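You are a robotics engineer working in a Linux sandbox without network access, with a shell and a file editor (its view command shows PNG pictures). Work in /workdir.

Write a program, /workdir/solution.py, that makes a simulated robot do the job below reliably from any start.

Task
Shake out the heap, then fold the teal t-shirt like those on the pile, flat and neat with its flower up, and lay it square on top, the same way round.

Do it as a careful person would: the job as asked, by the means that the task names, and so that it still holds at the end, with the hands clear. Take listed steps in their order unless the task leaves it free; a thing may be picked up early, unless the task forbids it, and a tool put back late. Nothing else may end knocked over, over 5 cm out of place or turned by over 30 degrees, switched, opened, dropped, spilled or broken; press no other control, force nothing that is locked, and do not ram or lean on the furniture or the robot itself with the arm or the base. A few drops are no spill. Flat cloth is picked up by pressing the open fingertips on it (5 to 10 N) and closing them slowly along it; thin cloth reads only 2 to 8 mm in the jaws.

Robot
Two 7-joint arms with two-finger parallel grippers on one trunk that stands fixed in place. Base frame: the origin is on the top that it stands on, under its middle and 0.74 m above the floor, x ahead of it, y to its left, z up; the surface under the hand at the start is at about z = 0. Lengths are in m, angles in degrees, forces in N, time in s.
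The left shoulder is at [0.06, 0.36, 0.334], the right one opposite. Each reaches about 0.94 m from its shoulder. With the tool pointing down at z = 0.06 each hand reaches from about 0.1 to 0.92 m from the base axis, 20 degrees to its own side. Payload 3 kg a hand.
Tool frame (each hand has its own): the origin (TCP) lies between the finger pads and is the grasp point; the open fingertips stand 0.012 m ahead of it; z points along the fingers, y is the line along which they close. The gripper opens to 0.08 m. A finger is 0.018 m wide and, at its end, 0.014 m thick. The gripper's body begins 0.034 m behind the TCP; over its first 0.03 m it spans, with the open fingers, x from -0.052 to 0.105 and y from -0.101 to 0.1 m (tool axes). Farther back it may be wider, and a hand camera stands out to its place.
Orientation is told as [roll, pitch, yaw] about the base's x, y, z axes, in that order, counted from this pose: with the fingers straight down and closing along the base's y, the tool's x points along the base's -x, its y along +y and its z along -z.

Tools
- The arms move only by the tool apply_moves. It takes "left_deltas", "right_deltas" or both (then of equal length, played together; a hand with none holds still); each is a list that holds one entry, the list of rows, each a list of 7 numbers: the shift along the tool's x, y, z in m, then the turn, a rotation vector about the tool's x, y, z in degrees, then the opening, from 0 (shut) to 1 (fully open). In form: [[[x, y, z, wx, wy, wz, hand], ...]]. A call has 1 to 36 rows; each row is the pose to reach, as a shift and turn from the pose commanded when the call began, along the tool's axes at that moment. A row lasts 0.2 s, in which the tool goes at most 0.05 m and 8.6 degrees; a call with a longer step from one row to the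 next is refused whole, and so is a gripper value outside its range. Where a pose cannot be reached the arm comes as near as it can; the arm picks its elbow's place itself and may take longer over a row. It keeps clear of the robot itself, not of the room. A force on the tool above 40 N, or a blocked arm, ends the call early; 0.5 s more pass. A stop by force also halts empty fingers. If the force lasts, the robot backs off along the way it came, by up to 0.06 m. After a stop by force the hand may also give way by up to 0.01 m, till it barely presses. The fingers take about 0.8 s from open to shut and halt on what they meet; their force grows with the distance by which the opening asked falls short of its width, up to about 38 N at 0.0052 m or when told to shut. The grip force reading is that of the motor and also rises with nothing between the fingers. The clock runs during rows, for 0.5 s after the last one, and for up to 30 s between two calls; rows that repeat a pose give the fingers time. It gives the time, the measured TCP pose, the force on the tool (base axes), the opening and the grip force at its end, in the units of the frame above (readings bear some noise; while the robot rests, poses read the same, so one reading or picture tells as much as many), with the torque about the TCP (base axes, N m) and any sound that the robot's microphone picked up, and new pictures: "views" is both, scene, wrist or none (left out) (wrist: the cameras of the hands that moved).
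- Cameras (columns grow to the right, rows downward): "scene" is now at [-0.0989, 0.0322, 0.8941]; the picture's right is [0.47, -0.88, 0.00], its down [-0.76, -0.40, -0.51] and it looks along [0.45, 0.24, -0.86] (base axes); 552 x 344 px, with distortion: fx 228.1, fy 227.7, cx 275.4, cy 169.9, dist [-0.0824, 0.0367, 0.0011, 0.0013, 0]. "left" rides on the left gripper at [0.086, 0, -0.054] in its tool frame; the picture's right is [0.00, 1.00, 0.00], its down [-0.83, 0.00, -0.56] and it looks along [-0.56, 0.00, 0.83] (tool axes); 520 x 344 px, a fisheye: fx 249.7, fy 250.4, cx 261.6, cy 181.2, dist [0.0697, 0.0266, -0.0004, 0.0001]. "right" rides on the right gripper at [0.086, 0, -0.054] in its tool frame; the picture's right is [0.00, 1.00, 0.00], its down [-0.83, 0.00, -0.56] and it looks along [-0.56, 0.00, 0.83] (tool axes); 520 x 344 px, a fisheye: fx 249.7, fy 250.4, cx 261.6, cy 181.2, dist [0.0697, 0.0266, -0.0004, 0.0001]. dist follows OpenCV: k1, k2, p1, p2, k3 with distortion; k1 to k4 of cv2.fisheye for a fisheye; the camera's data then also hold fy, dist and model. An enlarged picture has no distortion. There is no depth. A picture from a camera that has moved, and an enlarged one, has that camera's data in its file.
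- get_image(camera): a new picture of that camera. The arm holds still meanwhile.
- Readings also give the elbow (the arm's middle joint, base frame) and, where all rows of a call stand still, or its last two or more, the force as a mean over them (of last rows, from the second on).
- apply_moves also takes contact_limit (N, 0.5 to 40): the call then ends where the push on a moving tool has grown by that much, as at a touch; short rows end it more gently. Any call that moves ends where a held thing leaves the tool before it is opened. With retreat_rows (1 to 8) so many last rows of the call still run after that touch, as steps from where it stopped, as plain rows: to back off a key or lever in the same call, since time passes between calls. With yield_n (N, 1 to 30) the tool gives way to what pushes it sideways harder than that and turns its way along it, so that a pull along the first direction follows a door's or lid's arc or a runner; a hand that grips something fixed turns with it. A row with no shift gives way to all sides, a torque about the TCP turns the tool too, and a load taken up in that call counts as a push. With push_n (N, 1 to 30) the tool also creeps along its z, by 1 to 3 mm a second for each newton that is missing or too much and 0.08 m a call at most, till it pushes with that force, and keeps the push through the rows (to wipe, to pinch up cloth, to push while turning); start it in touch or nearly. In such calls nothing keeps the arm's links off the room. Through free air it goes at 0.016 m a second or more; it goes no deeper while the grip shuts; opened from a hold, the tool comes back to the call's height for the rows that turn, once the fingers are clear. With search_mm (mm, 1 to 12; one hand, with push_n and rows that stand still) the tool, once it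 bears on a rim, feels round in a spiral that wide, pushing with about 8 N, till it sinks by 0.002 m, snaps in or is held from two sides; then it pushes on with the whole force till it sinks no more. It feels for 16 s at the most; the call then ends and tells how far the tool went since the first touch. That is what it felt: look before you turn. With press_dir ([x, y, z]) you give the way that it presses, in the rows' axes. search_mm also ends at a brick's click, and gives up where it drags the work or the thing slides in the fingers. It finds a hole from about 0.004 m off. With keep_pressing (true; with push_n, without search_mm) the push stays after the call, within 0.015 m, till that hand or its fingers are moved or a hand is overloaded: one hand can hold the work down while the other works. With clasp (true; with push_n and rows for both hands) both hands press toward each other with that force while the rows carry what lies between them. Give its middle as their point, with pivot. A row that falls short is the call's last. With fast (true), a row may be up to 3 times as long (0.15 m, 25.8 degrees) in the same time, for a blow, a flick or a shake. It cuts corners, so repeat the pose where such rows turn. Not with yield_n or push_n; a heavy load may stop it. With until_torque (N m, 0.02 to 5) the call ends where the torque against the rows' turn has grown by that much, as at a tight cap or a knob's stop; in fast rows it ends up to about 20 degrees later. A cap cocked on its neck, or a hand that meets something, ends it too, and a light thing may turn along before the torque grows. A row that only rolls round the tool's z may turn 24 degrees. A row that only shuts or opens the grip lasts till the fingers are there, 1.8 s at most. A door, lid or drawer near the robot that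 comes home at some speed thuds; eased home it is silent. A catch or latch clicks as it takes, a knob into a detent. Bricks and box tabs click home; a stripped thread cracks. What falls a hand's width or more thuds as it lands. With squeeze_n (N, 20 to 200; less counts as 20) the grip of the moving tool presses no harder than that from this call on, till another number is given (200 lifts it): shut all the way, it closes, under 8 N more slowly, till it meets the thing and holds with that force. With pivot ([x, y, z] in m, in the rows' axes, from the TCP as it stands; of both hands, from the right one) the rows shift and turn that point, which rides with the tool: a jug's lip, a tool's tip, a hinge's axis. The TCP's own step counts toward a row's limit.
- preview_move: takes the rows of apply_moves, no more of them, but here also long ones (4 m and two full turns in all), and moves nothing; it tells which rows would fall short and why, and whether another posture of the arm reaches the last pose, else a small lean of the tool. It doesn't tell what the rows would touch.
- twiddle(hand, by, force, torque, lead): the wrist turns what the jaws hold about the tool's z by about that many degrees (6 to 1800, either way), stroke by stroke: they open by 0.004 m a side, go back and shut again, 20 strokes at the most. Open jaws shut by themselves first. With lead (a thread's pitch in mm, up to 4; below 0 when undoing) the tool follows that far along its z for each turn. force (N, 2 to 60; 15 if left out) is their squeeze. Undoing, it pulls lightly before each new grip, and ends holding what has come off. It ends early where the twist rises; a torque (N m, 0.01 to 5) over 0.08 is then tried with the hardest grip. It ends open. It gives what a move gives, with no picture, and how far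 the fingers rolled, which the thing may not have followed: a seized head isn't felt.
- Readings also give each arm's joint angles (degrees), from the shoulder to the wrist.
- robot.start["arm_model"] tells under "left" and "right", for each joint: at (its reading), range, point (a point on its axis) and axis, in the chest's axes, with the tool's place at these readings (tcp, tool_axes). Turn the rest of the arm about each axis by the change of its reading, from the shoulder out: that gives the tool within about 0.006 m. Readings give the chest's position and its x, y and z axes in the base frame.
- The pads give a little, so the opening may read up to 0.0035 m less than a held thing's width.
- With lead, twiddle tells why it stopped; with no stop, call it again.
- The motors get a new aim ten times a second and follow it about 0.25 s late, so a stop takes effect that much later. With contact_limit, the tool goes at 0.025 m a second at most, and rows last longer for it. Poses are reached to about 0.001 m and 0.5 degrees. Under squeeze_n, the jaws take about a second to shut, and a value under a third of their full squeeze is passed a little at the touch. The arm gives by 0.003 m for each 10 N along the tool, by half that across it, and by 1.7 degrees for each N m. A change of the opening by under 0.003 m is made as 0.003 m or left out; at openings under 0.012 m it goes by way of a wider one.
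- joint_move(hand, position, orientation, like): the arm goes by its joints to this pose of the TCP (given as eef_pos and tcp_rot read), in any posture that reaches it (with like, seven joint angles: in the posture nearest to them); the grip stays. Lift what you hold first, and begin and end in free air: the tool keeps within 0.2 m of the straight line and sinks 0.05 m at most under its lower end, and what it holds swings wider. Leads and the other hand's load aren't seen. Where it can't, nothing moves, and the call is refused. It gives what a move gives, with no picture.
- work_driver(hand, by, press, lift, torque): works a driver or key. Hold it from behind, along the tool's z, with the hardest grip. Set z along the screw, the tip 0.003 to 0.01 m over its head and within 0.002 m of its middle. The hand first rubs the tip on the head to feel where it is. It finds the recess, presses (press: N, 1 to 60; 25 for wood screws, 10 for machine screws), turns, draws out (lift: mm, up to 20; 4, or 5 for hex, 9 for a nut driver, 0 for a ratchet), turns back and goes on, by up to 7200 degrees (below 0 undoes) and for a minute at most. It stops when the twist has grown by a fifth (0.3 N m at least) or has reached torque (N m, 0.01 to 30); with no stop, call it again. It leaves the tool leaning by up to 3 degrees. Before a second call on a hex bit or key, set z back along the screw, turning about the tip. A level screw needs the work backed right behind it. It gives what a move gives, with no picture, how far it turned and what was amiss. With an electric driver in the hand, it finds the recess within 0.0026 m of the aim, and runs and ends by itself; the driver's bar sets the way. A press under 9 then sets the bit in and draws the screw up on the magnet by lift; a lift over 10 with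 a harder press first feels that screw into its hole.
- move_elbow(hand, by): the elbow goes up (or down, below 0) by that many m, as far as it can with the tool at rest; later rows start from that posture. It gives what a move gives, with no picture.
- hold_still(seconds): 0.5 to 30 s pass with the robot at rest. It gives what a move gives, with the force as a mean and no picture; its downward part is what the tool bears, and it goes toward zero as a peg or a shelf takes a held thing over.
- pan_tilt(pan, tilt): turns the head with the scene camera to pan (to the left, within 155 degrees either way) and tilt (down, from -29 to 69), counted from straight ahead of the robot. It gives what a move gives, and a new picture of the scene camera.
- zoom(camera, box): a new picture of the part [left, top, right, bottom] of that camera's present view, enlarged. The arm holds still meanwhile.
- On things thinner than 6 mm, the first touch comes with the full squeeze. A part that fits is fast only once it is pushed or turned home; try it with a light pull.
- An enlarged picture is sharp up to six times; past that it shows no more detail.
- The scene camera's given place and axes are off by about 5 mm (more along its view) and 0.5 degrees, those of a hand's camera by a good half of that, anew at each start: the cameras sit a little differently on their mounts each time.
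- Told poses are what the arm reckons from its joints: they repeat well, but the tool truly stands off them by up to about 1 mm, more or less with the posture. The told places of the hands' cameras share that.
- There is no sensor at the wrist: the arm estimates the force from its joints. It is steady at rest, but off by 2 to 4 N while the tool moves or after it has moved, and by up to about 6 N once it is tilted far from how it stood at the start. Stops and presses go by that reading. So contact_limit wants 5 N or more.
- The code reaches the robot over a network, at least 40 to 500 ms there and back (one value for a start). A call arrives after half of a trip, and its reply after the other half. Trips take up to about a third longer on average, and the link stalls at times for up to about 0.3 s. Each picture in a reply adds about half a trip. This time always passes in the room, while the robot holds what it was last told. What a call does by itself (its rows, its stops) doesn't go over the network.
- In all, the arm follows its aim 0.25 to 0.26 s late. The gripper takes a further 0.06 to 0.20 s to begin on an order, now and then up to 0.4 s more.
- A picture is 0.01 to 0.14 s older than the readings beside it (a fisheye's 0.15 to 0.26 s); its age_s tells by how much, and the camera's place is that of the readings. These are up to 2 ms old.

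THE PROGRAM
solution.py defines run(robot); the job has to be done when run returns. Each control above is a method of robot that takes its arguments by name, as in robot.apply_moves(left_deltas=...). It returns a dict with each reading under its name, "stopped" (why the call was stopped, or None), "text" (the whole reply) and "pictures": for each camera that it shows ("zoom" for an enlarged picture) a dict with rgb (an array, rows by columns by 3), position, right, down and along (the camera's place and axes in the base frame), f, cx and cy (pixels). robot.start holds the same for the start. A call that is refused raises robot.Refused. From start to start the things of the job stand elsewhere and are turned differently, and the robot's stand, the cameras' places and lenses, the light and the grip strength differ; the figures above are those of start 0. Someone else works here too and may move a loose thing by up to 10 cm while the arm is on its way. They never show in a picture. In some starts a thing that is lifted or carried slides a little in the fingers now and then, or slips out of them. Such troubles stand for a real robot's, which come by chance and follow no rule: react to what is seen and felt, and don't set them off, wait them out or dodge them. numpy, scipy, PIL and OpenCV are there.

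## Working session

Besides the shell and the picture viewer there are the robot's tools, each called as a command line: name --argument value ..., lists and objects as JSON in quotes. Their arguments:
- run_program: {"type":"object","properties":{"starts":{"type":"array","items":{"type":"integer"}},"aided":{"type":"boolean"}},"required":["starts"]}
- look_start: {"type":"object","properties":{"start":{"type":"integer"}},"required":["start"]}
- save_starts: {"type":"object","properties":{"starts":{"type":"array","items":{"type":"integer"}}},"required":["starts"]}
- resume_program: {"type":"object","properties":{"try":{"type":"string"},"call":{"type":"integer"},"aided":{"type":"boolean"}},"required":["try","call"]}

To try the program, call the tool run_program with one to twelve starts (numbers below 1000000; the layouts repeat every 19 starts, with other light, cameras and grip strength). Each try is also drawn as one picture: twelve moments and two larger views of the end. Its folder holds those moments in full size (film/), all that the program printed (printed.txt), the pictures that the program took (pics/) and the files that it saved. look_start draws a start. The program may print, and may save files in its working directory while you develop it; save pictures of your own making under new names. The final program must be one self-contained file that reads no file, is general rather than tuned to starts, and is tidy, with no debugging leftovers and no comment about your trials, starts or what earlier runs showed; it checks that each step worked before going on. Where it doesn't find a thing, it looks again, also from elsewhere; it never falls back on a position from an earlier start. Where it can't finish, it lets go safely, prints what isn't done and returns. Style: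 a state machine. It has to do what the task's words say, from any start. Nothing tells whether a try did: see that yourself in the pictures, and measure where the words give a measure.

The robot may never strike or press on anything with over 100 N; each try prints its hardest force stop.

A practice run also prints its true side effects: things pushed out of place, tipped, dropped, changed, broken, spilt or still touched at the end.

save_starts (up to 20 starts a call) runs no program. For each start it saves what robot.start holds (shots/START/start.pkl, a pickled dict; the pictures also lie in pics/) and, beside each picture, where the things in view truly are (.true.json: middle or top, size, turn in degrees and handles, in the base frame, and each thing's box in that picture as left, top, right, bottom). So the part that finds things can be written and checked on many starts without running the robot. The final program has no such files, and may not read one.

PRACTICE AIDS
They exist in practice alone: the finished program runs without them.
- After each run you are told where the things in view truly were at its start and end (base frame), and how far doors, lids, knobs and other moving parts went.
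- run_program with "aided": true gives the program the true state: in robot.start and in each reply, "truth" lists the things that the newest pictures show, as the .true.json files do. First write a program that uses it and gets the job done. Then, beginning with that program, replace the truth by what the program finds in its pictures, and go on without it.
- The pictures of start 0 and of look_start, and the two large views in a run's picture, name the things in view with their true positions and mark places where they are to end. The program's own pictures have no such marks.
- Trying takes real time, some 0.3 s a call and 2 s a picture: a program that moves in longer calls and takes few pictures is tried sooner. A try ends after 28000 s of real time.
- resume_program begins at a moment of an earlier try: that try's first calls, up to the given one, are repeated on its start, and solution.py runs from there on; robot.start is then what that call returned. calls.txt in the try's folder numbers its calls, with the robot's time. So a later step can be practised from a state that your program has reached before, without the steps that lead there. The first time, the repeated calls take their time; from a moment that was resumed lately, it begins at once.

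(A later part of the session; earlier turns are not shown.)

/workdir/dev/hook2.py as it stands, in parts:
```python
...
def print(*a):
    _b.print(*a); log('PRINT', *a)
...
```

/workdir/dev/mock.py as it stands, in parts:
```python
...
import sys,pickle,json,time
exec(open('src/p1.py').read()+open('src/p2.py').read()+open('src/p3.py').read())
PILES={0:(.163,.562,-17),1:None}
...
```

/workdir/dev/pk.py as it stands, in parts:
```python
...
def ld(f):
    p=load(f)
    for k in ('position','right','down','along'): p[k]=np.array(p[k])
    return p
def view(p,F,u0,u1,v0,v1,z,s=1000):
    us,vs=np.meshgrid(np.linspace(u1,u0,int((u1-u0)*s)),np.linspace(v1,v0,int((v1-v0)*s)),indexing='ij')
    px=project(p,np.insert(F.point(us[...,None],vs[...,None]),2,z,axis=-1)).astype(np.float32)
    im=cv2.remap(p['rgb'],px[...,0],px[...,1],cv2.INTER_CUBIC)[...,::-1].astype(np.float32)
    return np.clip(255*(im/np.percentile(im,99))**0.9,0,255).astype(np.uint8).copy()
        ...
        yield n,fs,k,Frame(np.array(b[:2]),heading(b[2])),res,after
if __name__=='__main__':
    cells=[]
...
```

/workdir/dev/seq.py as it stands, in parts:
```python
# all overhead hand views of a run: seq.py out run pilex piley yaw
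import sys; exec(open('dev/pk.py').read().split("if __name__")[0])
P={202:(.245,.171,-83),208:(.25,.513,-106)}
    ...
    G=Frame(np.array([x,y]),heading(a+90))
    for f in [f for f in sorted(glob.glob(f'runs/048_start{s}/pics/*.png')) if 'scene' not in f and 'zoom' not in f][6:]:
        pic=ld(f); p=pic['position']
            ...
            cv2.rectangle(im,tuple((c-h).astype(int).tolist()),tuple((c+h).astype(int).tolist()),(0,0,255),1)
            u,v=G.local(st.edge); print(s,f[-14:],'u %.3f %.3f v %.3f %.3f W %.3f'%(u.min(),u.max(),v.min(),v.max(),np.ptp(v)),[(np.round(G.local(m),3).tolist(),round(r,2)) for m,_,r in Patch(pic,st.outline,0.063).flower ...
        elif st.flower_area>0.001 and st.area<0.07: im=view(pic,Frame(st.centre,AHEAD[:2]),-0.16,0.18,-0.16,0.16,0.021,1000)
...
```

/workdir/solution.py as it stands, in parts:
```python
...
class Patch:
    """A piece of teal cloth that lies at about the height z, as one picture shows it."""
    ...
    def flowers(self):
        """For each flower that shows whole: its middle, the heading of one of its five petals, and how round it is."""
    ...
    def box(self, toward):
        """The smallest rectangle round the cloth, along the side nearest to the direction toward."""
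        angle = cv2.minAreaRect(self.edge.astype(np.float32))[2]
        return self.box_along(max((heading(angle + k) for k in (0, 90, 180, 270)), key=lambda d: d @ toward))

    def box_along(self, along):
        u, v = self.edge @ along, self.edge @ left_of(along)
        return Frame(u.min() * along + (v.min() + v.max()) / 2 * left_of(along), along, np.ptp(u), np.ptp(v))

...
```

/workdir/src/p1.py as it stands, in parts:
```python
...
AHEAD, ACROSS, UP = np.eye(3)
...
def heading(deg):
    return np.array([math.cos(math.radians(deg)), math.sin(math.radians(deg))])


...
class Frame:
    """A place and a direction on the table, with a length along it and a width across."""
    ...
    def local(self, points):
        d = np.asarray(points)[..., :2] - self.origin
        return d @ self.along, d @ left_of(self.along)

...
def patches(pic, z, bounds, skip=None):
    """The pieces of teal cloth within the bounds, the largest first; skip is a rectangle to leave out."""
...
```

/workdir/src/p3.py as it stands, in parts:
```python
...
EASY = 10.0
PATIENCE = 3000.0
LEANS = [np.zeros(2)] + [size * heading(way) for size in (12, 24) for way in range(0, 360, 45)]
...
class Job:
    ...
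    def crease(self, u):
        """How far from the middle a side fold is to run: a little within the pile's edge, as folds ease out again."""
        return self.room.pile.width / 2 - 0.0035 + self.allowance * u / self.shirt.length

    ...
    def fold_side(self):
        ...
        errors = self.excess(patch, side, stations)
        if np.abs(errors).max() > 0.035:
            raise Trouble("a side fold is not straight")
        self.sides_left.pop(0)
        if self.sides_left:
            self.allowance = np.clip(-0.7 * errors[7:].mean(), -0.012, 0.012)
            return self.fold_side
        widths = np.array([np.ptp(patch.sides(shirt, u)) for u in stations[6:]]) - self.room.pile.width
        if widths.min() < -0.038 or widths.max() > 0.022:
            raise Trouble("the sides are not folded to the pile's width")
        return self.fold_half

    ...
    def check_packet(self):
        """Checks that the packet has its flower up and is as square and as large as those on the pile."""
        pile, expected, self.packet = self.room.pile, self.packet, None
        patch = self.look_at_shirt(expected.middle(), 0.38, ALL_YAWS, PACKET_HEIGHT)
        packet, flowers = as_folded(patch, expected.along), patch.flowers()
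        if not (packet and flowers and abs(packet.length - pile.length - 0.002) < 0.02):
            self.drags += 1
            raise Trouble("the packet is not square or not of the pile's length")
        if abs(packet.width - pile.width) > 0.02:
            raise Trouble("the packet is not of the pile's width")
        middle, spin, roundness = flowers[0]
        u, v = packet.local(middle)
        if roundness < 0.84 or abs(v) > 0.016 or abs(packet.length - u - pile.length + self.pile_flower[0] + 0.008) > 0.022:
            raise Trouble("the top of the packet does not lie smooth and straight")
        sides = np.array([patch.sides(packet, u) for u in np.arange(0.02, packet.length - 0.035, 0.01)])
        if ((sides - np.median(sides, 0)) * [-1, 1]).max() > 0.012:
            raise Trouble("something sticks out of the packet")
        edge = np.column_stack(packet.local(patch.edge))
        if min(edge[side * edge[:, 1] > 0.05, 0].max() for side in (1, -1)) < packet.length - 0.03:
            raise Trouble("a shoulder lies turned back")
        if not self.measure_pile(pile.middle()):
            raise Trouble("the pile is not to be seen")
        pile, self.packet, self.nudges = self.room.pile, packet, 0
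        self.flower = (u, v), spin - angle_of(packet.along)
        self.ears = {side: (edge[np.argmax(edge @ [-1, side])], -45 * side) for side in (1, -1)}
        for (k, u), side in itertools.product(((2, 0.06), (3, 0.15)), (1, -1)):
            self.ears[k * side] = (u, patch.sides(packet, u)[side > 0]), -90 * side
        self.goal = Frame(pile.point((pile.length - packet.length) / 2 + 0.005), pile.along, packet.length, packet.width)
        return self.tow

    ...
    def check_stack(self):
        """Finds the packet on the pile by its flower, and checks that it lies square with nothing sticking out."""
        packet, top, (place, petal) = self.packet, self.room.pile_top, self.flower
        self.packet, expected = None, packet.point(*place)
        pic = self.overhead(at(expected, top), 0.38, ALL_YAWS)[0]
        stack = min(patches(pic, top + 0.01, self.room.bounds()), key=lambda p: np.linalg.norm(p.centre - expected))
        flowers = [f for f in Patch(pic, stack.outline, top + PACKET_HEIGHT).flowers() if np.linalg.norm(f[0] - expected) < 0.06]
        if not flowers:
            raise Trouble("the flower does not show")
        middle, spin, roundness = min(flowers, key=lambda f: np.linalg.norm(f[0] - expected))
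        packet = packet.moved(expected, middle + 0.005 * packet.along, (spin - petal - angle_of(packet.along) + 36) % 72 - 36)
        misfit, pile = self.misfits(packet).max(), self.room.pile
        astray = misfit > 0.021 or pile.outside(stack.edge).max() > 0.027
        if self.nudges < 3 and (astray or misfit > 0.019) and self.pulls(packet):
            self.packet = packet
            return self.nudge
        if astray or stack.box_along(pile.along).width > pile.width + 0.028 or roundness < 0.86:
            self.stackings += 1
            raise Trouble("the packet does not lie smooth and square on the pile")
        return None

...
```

View /workdir/pics/m.png

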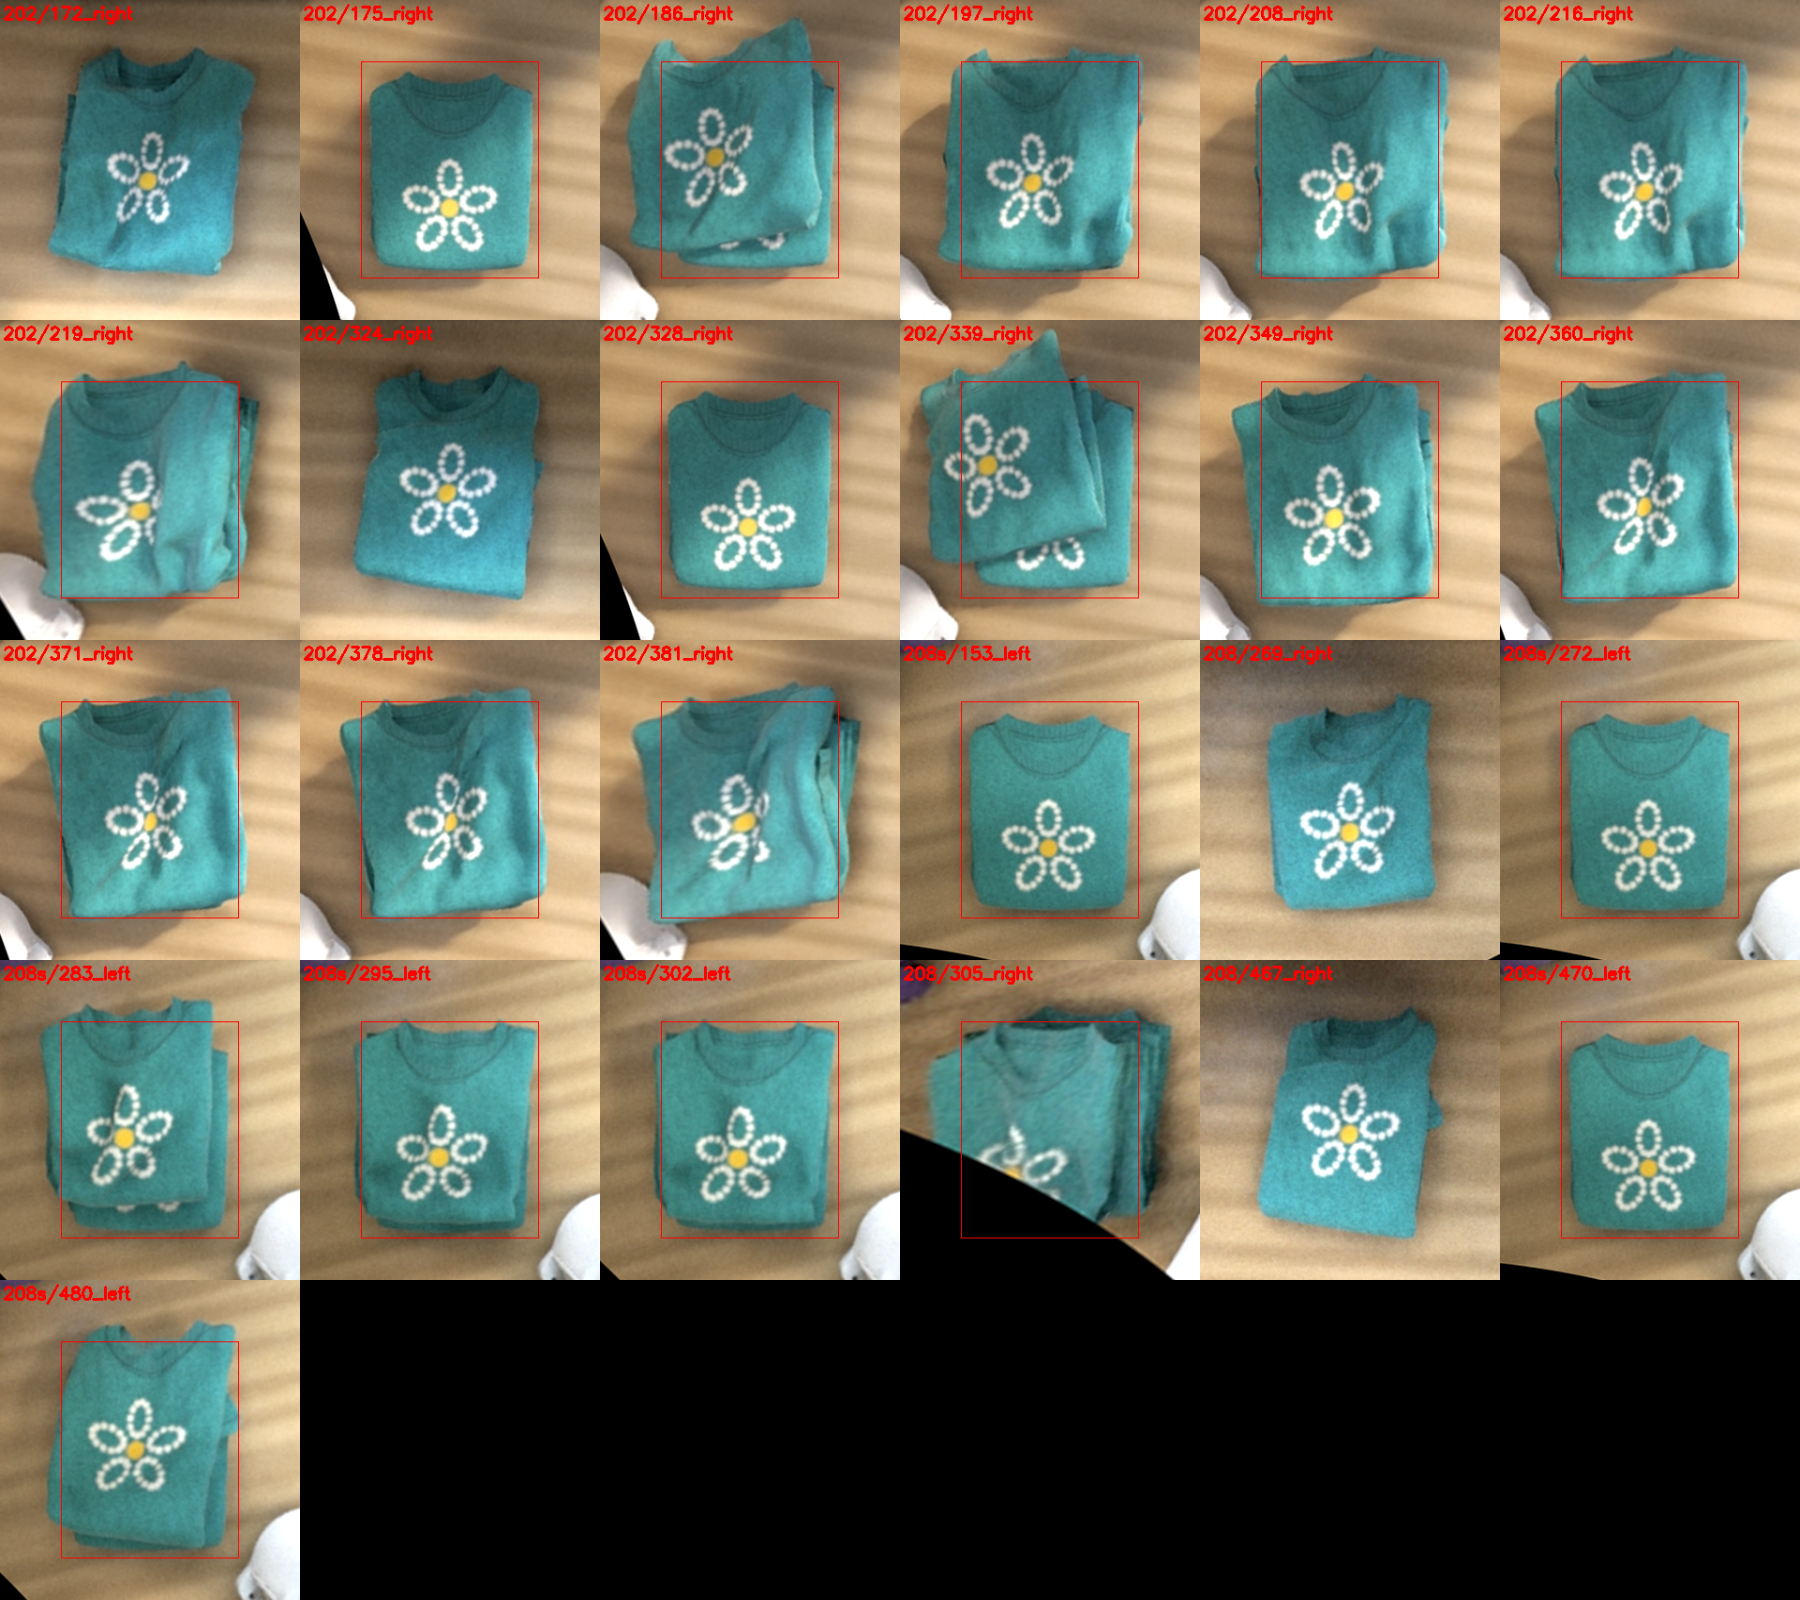

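View /workdir/pics/m2.png

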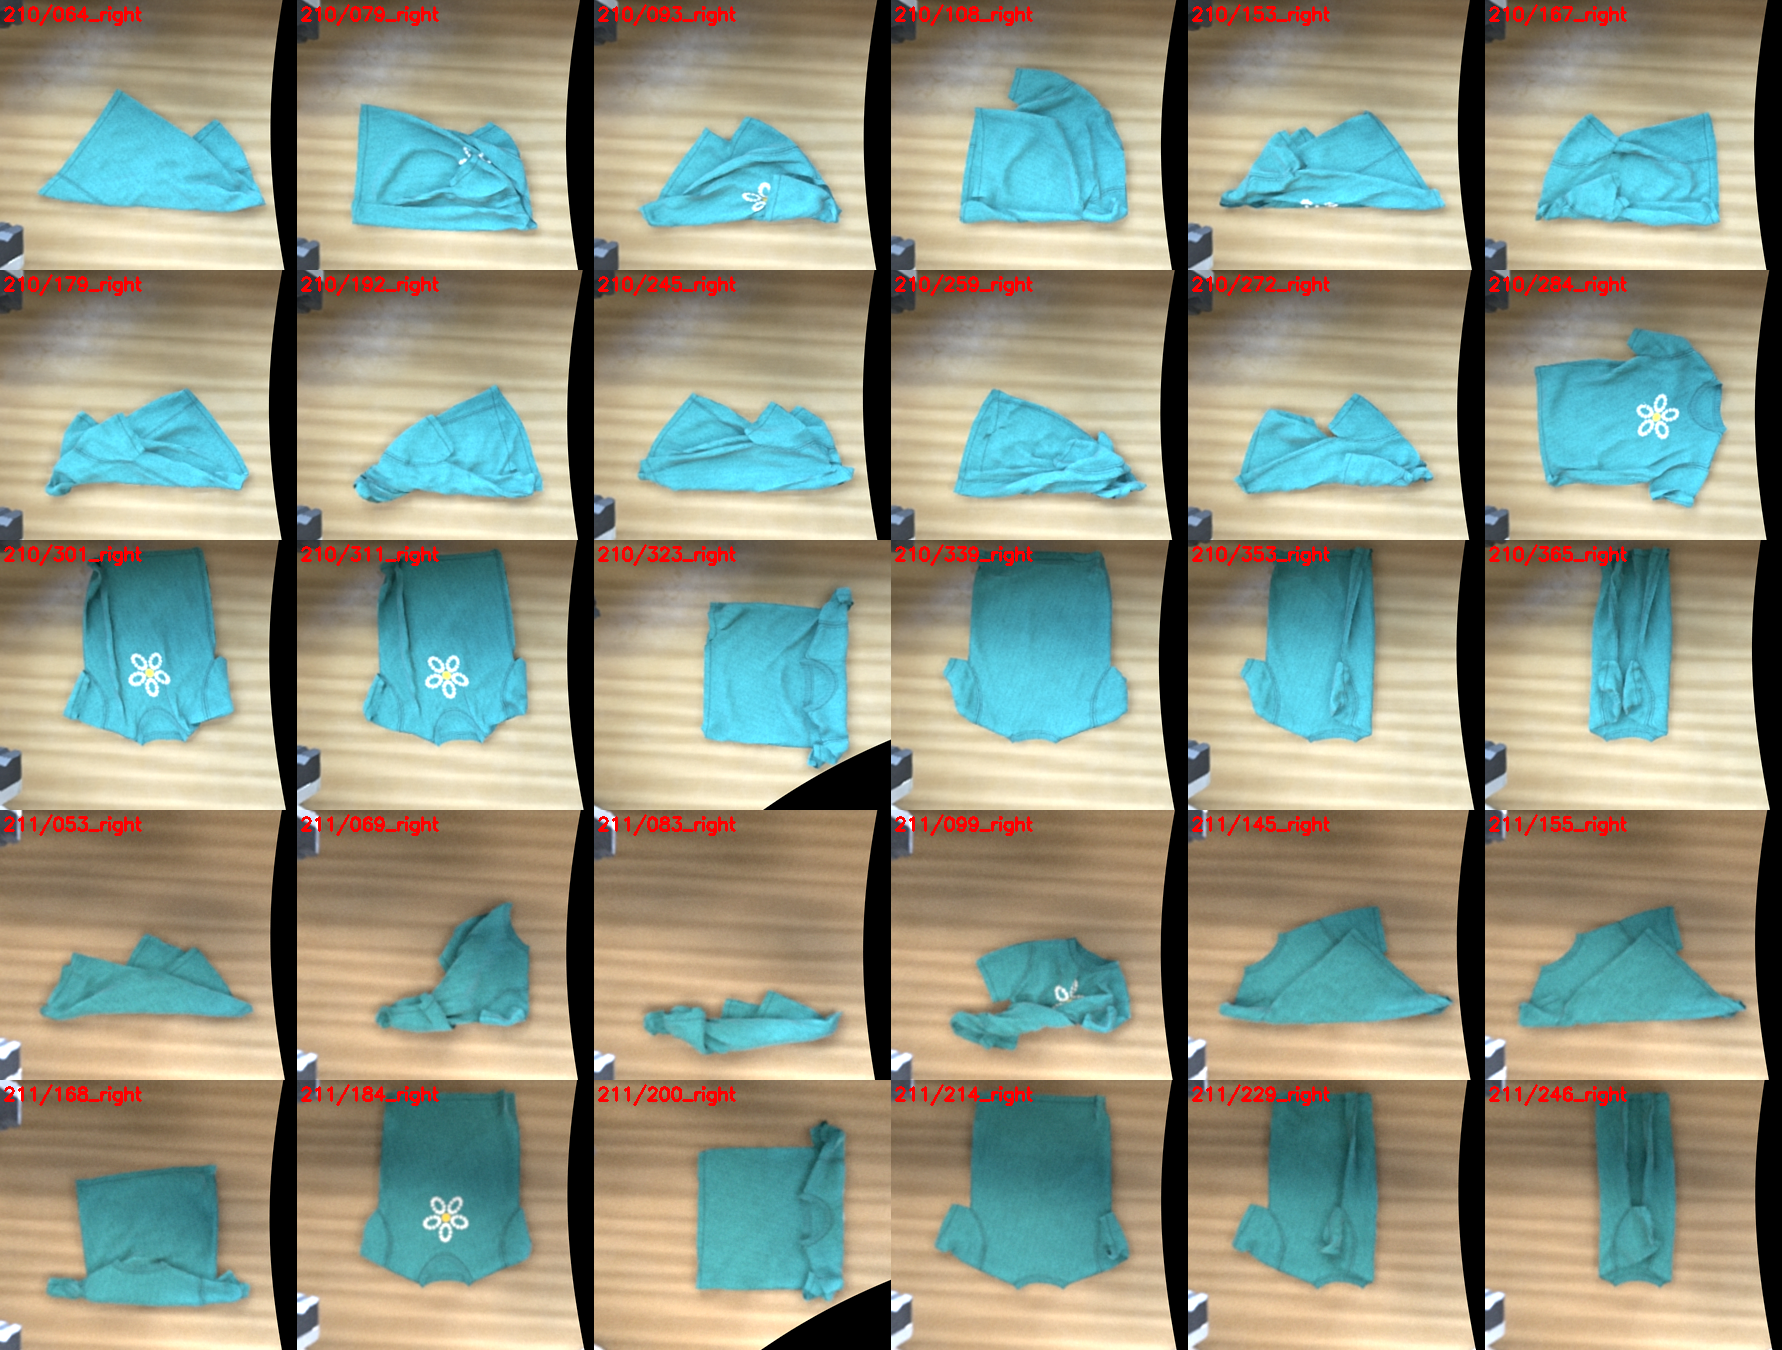

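```bash
cd /workdir; ls runs/048_start209/film; python3 - <<'E'
from PIL import Image
print(Image.open('runs/048_start209/film.png').size)
E
cat > /tmp/pp.py <<'E'
import sys; exec(open('dev/pk.py').read().split("if __name__")[0])
P={204:(.237,.148,-90),205:(.106,.573,-121),207:(.16,.569,-98),209:(.163,.562,-107)}
rows=[]
for s,(x,y,a) in P.items():
    G=Frame(np.array([x,y]),heading(a+90)); ims=[]
    for f in [f for f in sorted(glob.glob(f'runs/048_start{s}/pics/*.png')) if 'scene' not in f and 'zoom' not in f][6:]:
        pic=ld(f); p=pic['position']
        if not(0.3<p[2]<0.5 and pic['along'][2]<-0.75): continue
        ps=patches(pic,0.052,Frame(np.array([-0.12,0.05]),AHEAD[:2],0.9,1.6))
        if not ps: continue
        st=min(ps,key=lambda q:np.linalg.norm(q.centre-p[:2]))
        if np.linalg.norm(st.centre-G.origin)<0.1:
            im=view(pic,G,-0.16,0.18,-0.16,0.16,0.052,1200); c=np.array([192,216]); h=np.array([0.189,0.229])*600
            cv2.rectangle(im,tuple((c-h).astype(int).tolist()),tuple((c+h).astype(int).tolist()),(0,0,255),1)
            print(s,f[-14:],'cam',np.round(G.local(p[:2]),2))
        elif st.flower_area>0.001 and st.area<0.07: im=view(pic,Frame(st.centre,AHEAD[:2]),-0.16,0.18,-0.16,0.16,0.021,1200)
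        else: continue
        cv2.putText(im,str(s)+f[-14:-4],(3,20),0,.6,(0,0,255),2); ims.append(cv2.resize(im,(360,384)))
    ims=ims[-5:]
    while len(ims)<5: ims.append(ims[0]*0)
    rows.append(np.hstack(ims))
cv2.imwrite('pics/m.png',np.vstack(rows))
E
python3 /tmp/pp.py
```

```text
00_0s.png
01_15s.png
02_36s.png
03_52s.png
04_73s.png
05_98s.png
06_121s.png
07_155s.png
08_185s.png
09_218s.png
10_274s.png
11_315s.png
(1280, 1000)
204 s/169_left.png cam [ 0.13 -0.15]
204 /181_right.png cam [-0. -0.]
204 /192_right.png cam [0.   0.04]
204 /203_right.png cam [-0.02  0.01]
205 s/161_left.png cam [-0.  0.]
205 s/173_left.png cam [0.08 0.07]
205 s/184_left.png cam [-0.02  0.01]
207 s/149_left.png cam [-0. -0.]
207 s/161_left.png cam [-0.    0.01]
207 s/172_left.png cam [-0.03 -0.01]
207 s/183_left.png cam [-0.03 -0.02]
209 s/150_left.png cam [-0. -0.]
209 s/162_left.png cam [-0.    0.04]
209 s/173_left.png cam [-0.04  0.01]
```

View /workdir/pics/m.png

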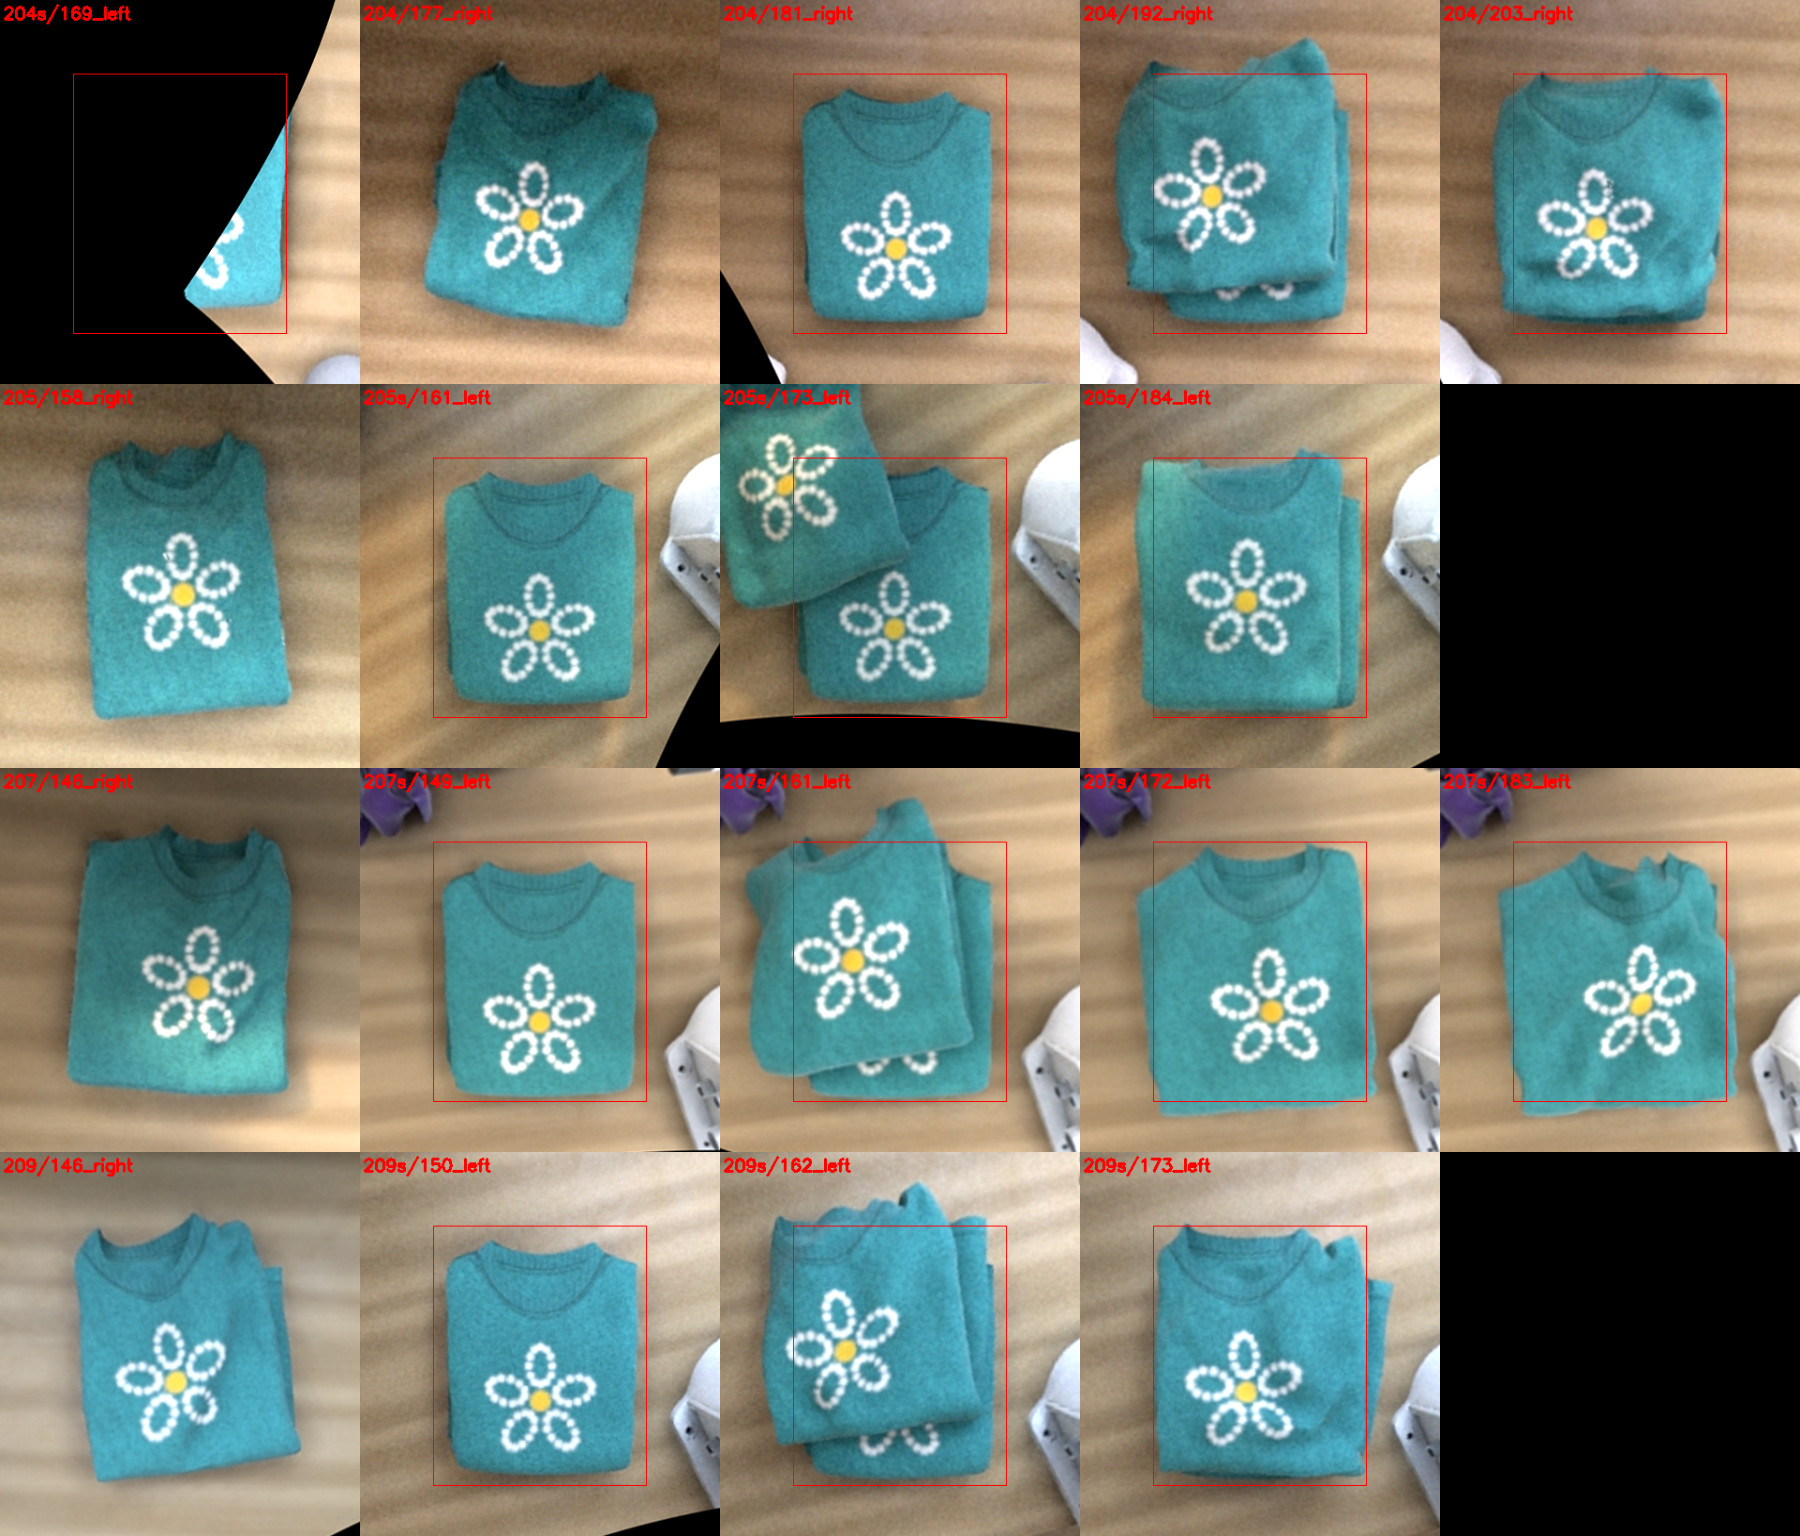

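View /workdir/runs/048_start209/film.png

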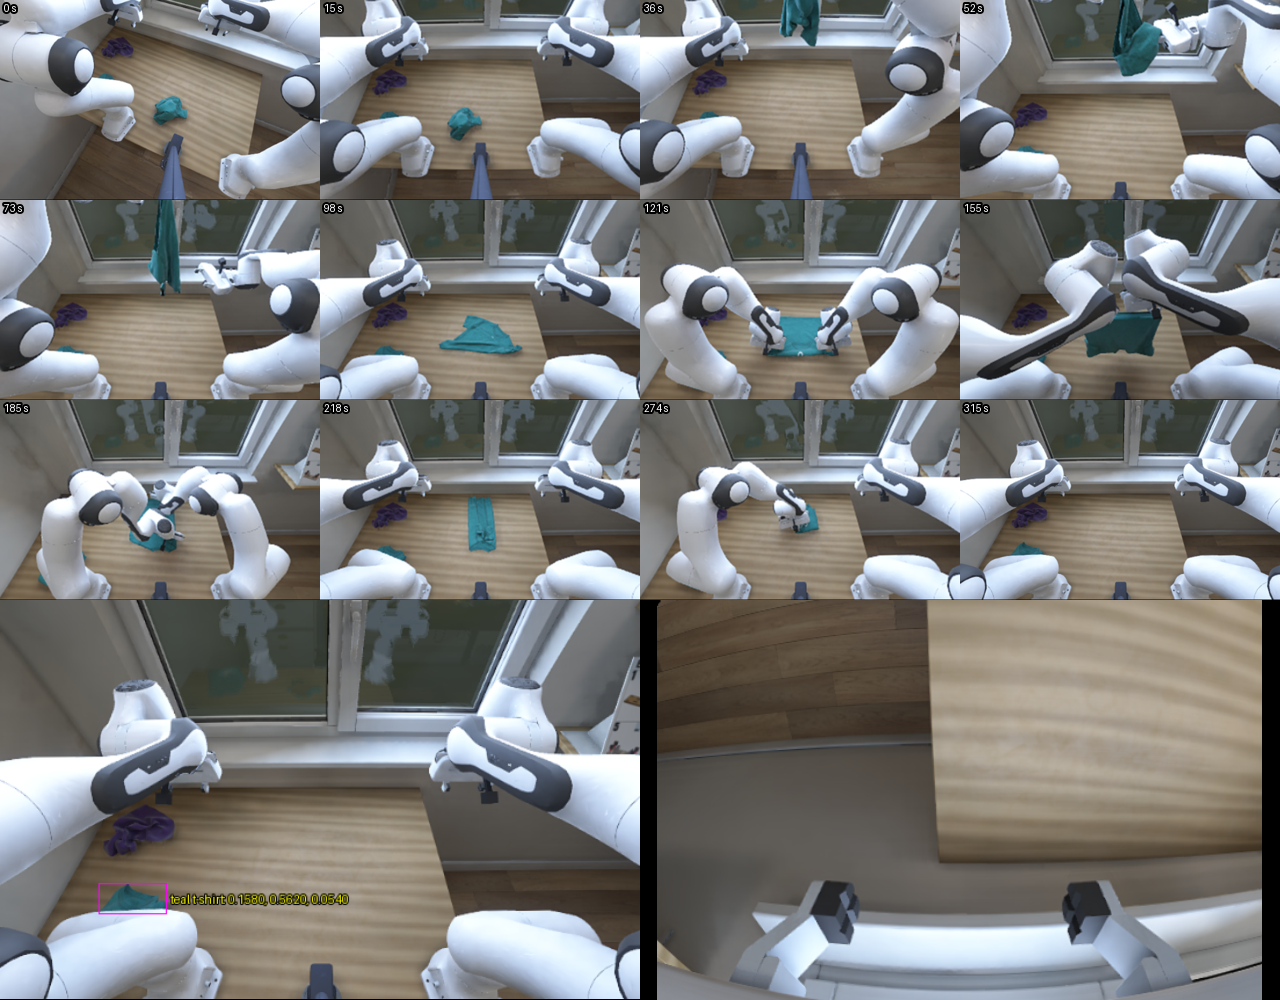

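```bash
cd /workdir; cp -r src src_v16; python3 - <<'E'
s=open('src/p3.py').read()
def rep(a,b):
    global s
    assert s.count(a)==1,a
    s=s.replace(a,b)
rep('''        if astray or stack.box_along(pile.along).width > pile.width + 0.028 or roundness < 0.86:
''','''        box = stack.box_along(pile.along)
        if astray or box.width > pile.width + 0.025 or abs(box.local(middle)[1]) > 0.019 or roundness < 0.86:
''')
rep("self.room.pile.width / 2 - 0.0035 +","self.room.pile.width / 2 - 0.0055 +")
rep("widths.min() < -0.038 or","widths.min() < -0.04 or")
rep("if abs(packet.width - pile.width) > 0.02:","if not -0.022 < packet.width - pile.width < 0.016:")
open('src/p3.py','w').write(s)
E
python3 dev/build.py; cp solution.py dev/final_3000.txt
cat > /tmp/ck.py <<'E'
import sys; exec(open('dev/pk.py').read().split("if __name__")[0])
P={200:(.223,.155,-111),201:(.248,.52,-97),203:(.183,.562,-95),204:(.237,.148,-90),205:(.106,.573,-121),206:(.232,.14,-96),207:(.16,.569,-98),209:(.163,.562,-107),210:(.248,.513,-101),211:(.226,.519,-84)}
for s,(x,y,a) in P.items():
    pic=ld([f for f in sorted(glob.glob(f'runs/048_start{s}/pics/*.png')) if 'scene' not in f and 'zoom' not in f][-1])
    st=min(patches(pic,0.052,Frame(np.array([-0.12,0.05]),AHEAD[:2],0.8,1.6)),key=lambda p:np.linalg.norm(p.centre-[x,y]))
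    m=Patch(pic,st.outline,0.063).flowers()[0][0]; box=st.box_along(heading(a+90))
    print(s,'%.3f %.3f'%(box.width,box.local(m)[1]),box.width>0.208 or abs(box.local(m)[1])>0.019)
E
python3 /tmp/ck.py
(OMP_NUM_THREADS=1 python3 dev/mock.py F 7 10 4 3 | grep -v release | cut -c1-130 & OMP_NUM_THREADS=1 python3 dev/mock.py F 16 1 17 14 | grep -v release | cut -c1-130; wait)
sed -i 's/^PATIENCE = 3000.0/PATIENCE = 780.0/' solution.py; diff solution.py dev/final_3000.txt
```

```text
200 0.203 0.007 False
201 0.189 -0.011 False
203 0.186 -0.006 False
204 0.205 0.012 False
205 0.199 0.000 False
206 0.196 0.016 False
207 0.210 -0.023 True
209 0.210 0.023 True
210 0.192 -0.001 False
211 0.194 -0.005 False
7 F turned 4 11 ok t=290 calls=151 middle=-0.19 top=0.042 {'arms': (0.022, 'fold_side'), 'wall': (0.021, 'fold_side'), 'q6': (-0.4
10 F turned 4 9 ok t=288 calls=149 middle=-0.20 top=0.042 {'arms': (0.023, 'fold_side'), 'wall': (0.02, 'fold_side'), 'q6': (-1.49
4 F TROUBLE in fold_half there is no room to fold the collar over ['fold_half:1512', 'best:907']
3 F turned 4 6 ok t=278 calls=145 middle=0.00 top=0.042 {'arms': (0.019, 'fold_side'), 'wall': (0.018, 'fold_side'), 'q6': (8.42, 
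16 F turned 4 10 ok t=287 calls=148 middle=-0.20 top=0.042 {'arms': (0.021, 'fold_side'), 'wall': (0.017, 'fold_side'), 'q6': (-0.
1 F turned 4 7 ok t=275 calls=145 middle=0.00 top=0.042 {'arms': (0.016, 'fold_side'), 'wall': (0.018, 'fold_side'), 'q6': (8.879,
17 F turned 4 5 ok t=274 calls=143 middle=0.00 top=0.042 {'arms': (0.022, 'turn_over'), 'wall': (0.016, 'survey'), 'q6': (4.395, '
14 F turned 4 10 ok t=286 calls=149 middle=-0.16 top=0.042 {'arms': (0.021, 'fold_side'), 'wall': (0.017, 'fold_side'), 'q6': (3.4
850c850
< PATIENCE = 780.0
---
> PATIENCE = 3000.0
```

```bash
cd /workdir; OMP_NUM_THREADS=1 python3 dev/mock.py Fv 4 | tail -7 | cut -c1-420 & (OMP_NUM_THREADS=1 python3 dev/mock.py F 8 15 | grep -v release | cut -c1-150); wait; grep -n "def choose" -A36 src/p2.py
```

```text
   why arms [0.439, 0.402, 0.367, 0.334, 0.287, 0.241, 0.196, 0.154, 0.114, 0.077, 0.04, 0.003, 0.003, 0.003, 0.003, 0.003, 0.003, 0.002, 0.003, 0.006, 0.008, 0.009, 0.011, 0.012, 0.014, 0.014, 0.014, 0.044, 0.076] (np.int64(29), np.int64(29)) [0.18 0.13 0.26] [ 0.21 -0.15  0.25]
   why unreachable 45
   why left ok 24 / 200 best 0.034 cost 49.5 {'wall': (0.034, 26), 'own': (0.103, 7), 'mast': (0.069, 11), 'gnd': (0.084, 26)} of 29 [0.173 0.044 0.019]
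   why unreachable 44
   why right ok 28 / 200 best 0.041 cost 49.5 {'wall': (0.041, 26), 'own': (0.1, 7), 'mast': (0.077, 11), 'gnd': (0.086, 26)} of 29 [ 0.181 -0.055  0.019]
   why arms [0.45, 0.414, 0.38, 0.336, 0.287, 0.241, 0.196, 0.154, 0.114, 0.077, 0.04, 0.003, 0.003, 0.003, 0.003, 0.003, 0.003, 0.002, 0.003, 0.006, 0.008, 0.009, 0.011, 0.012, 0.014, 0.014, 0.014, 0.044, 0.076] (np.int64(29), np.int64(29)) [0.18 0.13 0.26] [ 0.21 -0.15  0.25]
4 F TROUBLE in fold_half there is no room to fold the collar over ['fold_half:1512', 'best:907']
8 F turned 4 7 ok t=280 calls=144 middle=0.00 top=0.042 {'arms': (0.018, 'spread_by_hem'), 'wall': (-0.008, 'survey'), 'q6': (4.334, 'spread_by_hem'),
15 F turned 4 8 ok t=285 calls=151 middle=0.00 top=0.042 {'arms': (0.019, 'spread_by_hem'), 'wall': (0.016, 'fold_side'), 'q6': (6.484, 'fold_half'), 
217:    def choose(self, offers, most_strain=math.inf):
218-        """Of the (cost, way) offered for each hand, the cheapest ways that leave room; None if there are none."""
219-        results = self.rehearse({h: [way for _, way in o] for h, o in offers.items()})
220-        picks, costs, hulls = [], [], []
221-        for hand, (balls, room, strain) in results.items():
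222-            cost = np.zeros(1)
223-            if hand in offers:
224-                cost = np.array([c for c, _ in offers[hand]]) + strain + crowding(room, 0.02)
225-                cost[strain > most_strain] = math.inf
226-            picks.append([i for i in np.argsort(cost)[:120] if cost[i] < math.inf])
227-            costs.append(cost[picks[-1]])
228-            hulls.append(balls[picks[-1]])
229-        if not all(picks):
230-            return None
231-        left, right = hulls
232-        wanted = min(0.018, gap(left[0, 0], RADIUS, right[0, 0], RADIUS) - 0.004)
233-        costs, extra, seen = costs[0][:, None] + costs[1], 0.0, set()
234-        while (costs + extra).min() < math.inf:
235-            i, j = np.unravel_index(np.argmin(costs + extra), costs.shape)
236-            moment = 1 + np.argmin(gap(left[i, 1:], RADIUS, right[j, 1:], RADIUS))
237-            if moment in seen:
238-                return {h: offers[h][pick[k]][1] for h, pick, k in zip(HANDS, picks, (i, j)) if h in offers}
239-            seen.add(moment)
240-            rooms = np.array([gap(hull, RADIUS, right[:, moment], RADIUS) for hull in left[:, moment]])
241-            extra = np.maximum(extra, crowding(rooms - wanted, 0.037))
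242-        return None
243-
244-    def safe(self, ways):
245-        results = self.rehearse({h: [way] for h, way in ways.items()})
246-        between = gap(results["left"][0][0], RADIUS, results["right"][0][0], RADIUS)
247-        return between.min() > min(0.01, between[0] - 0.006) and all(results[h][1][0] > -0.015 for h in ways)
248-
249-    def rows(self, ways, speed, ease):
250-        """The poses along the ways, one for each row, with gentler ends for a greater ease."""
251-        count = max(len(way) for way in ways.values())
252-        knots = {h: self.knots(h, way, count) for h, way in ways.items()}
253-        spins = {h: [Rotation.from_matrix(a[1].T @ b[1]).as_rotvec() for a, b in zip(k, k[1:])] for h, k in knots.items()}
```

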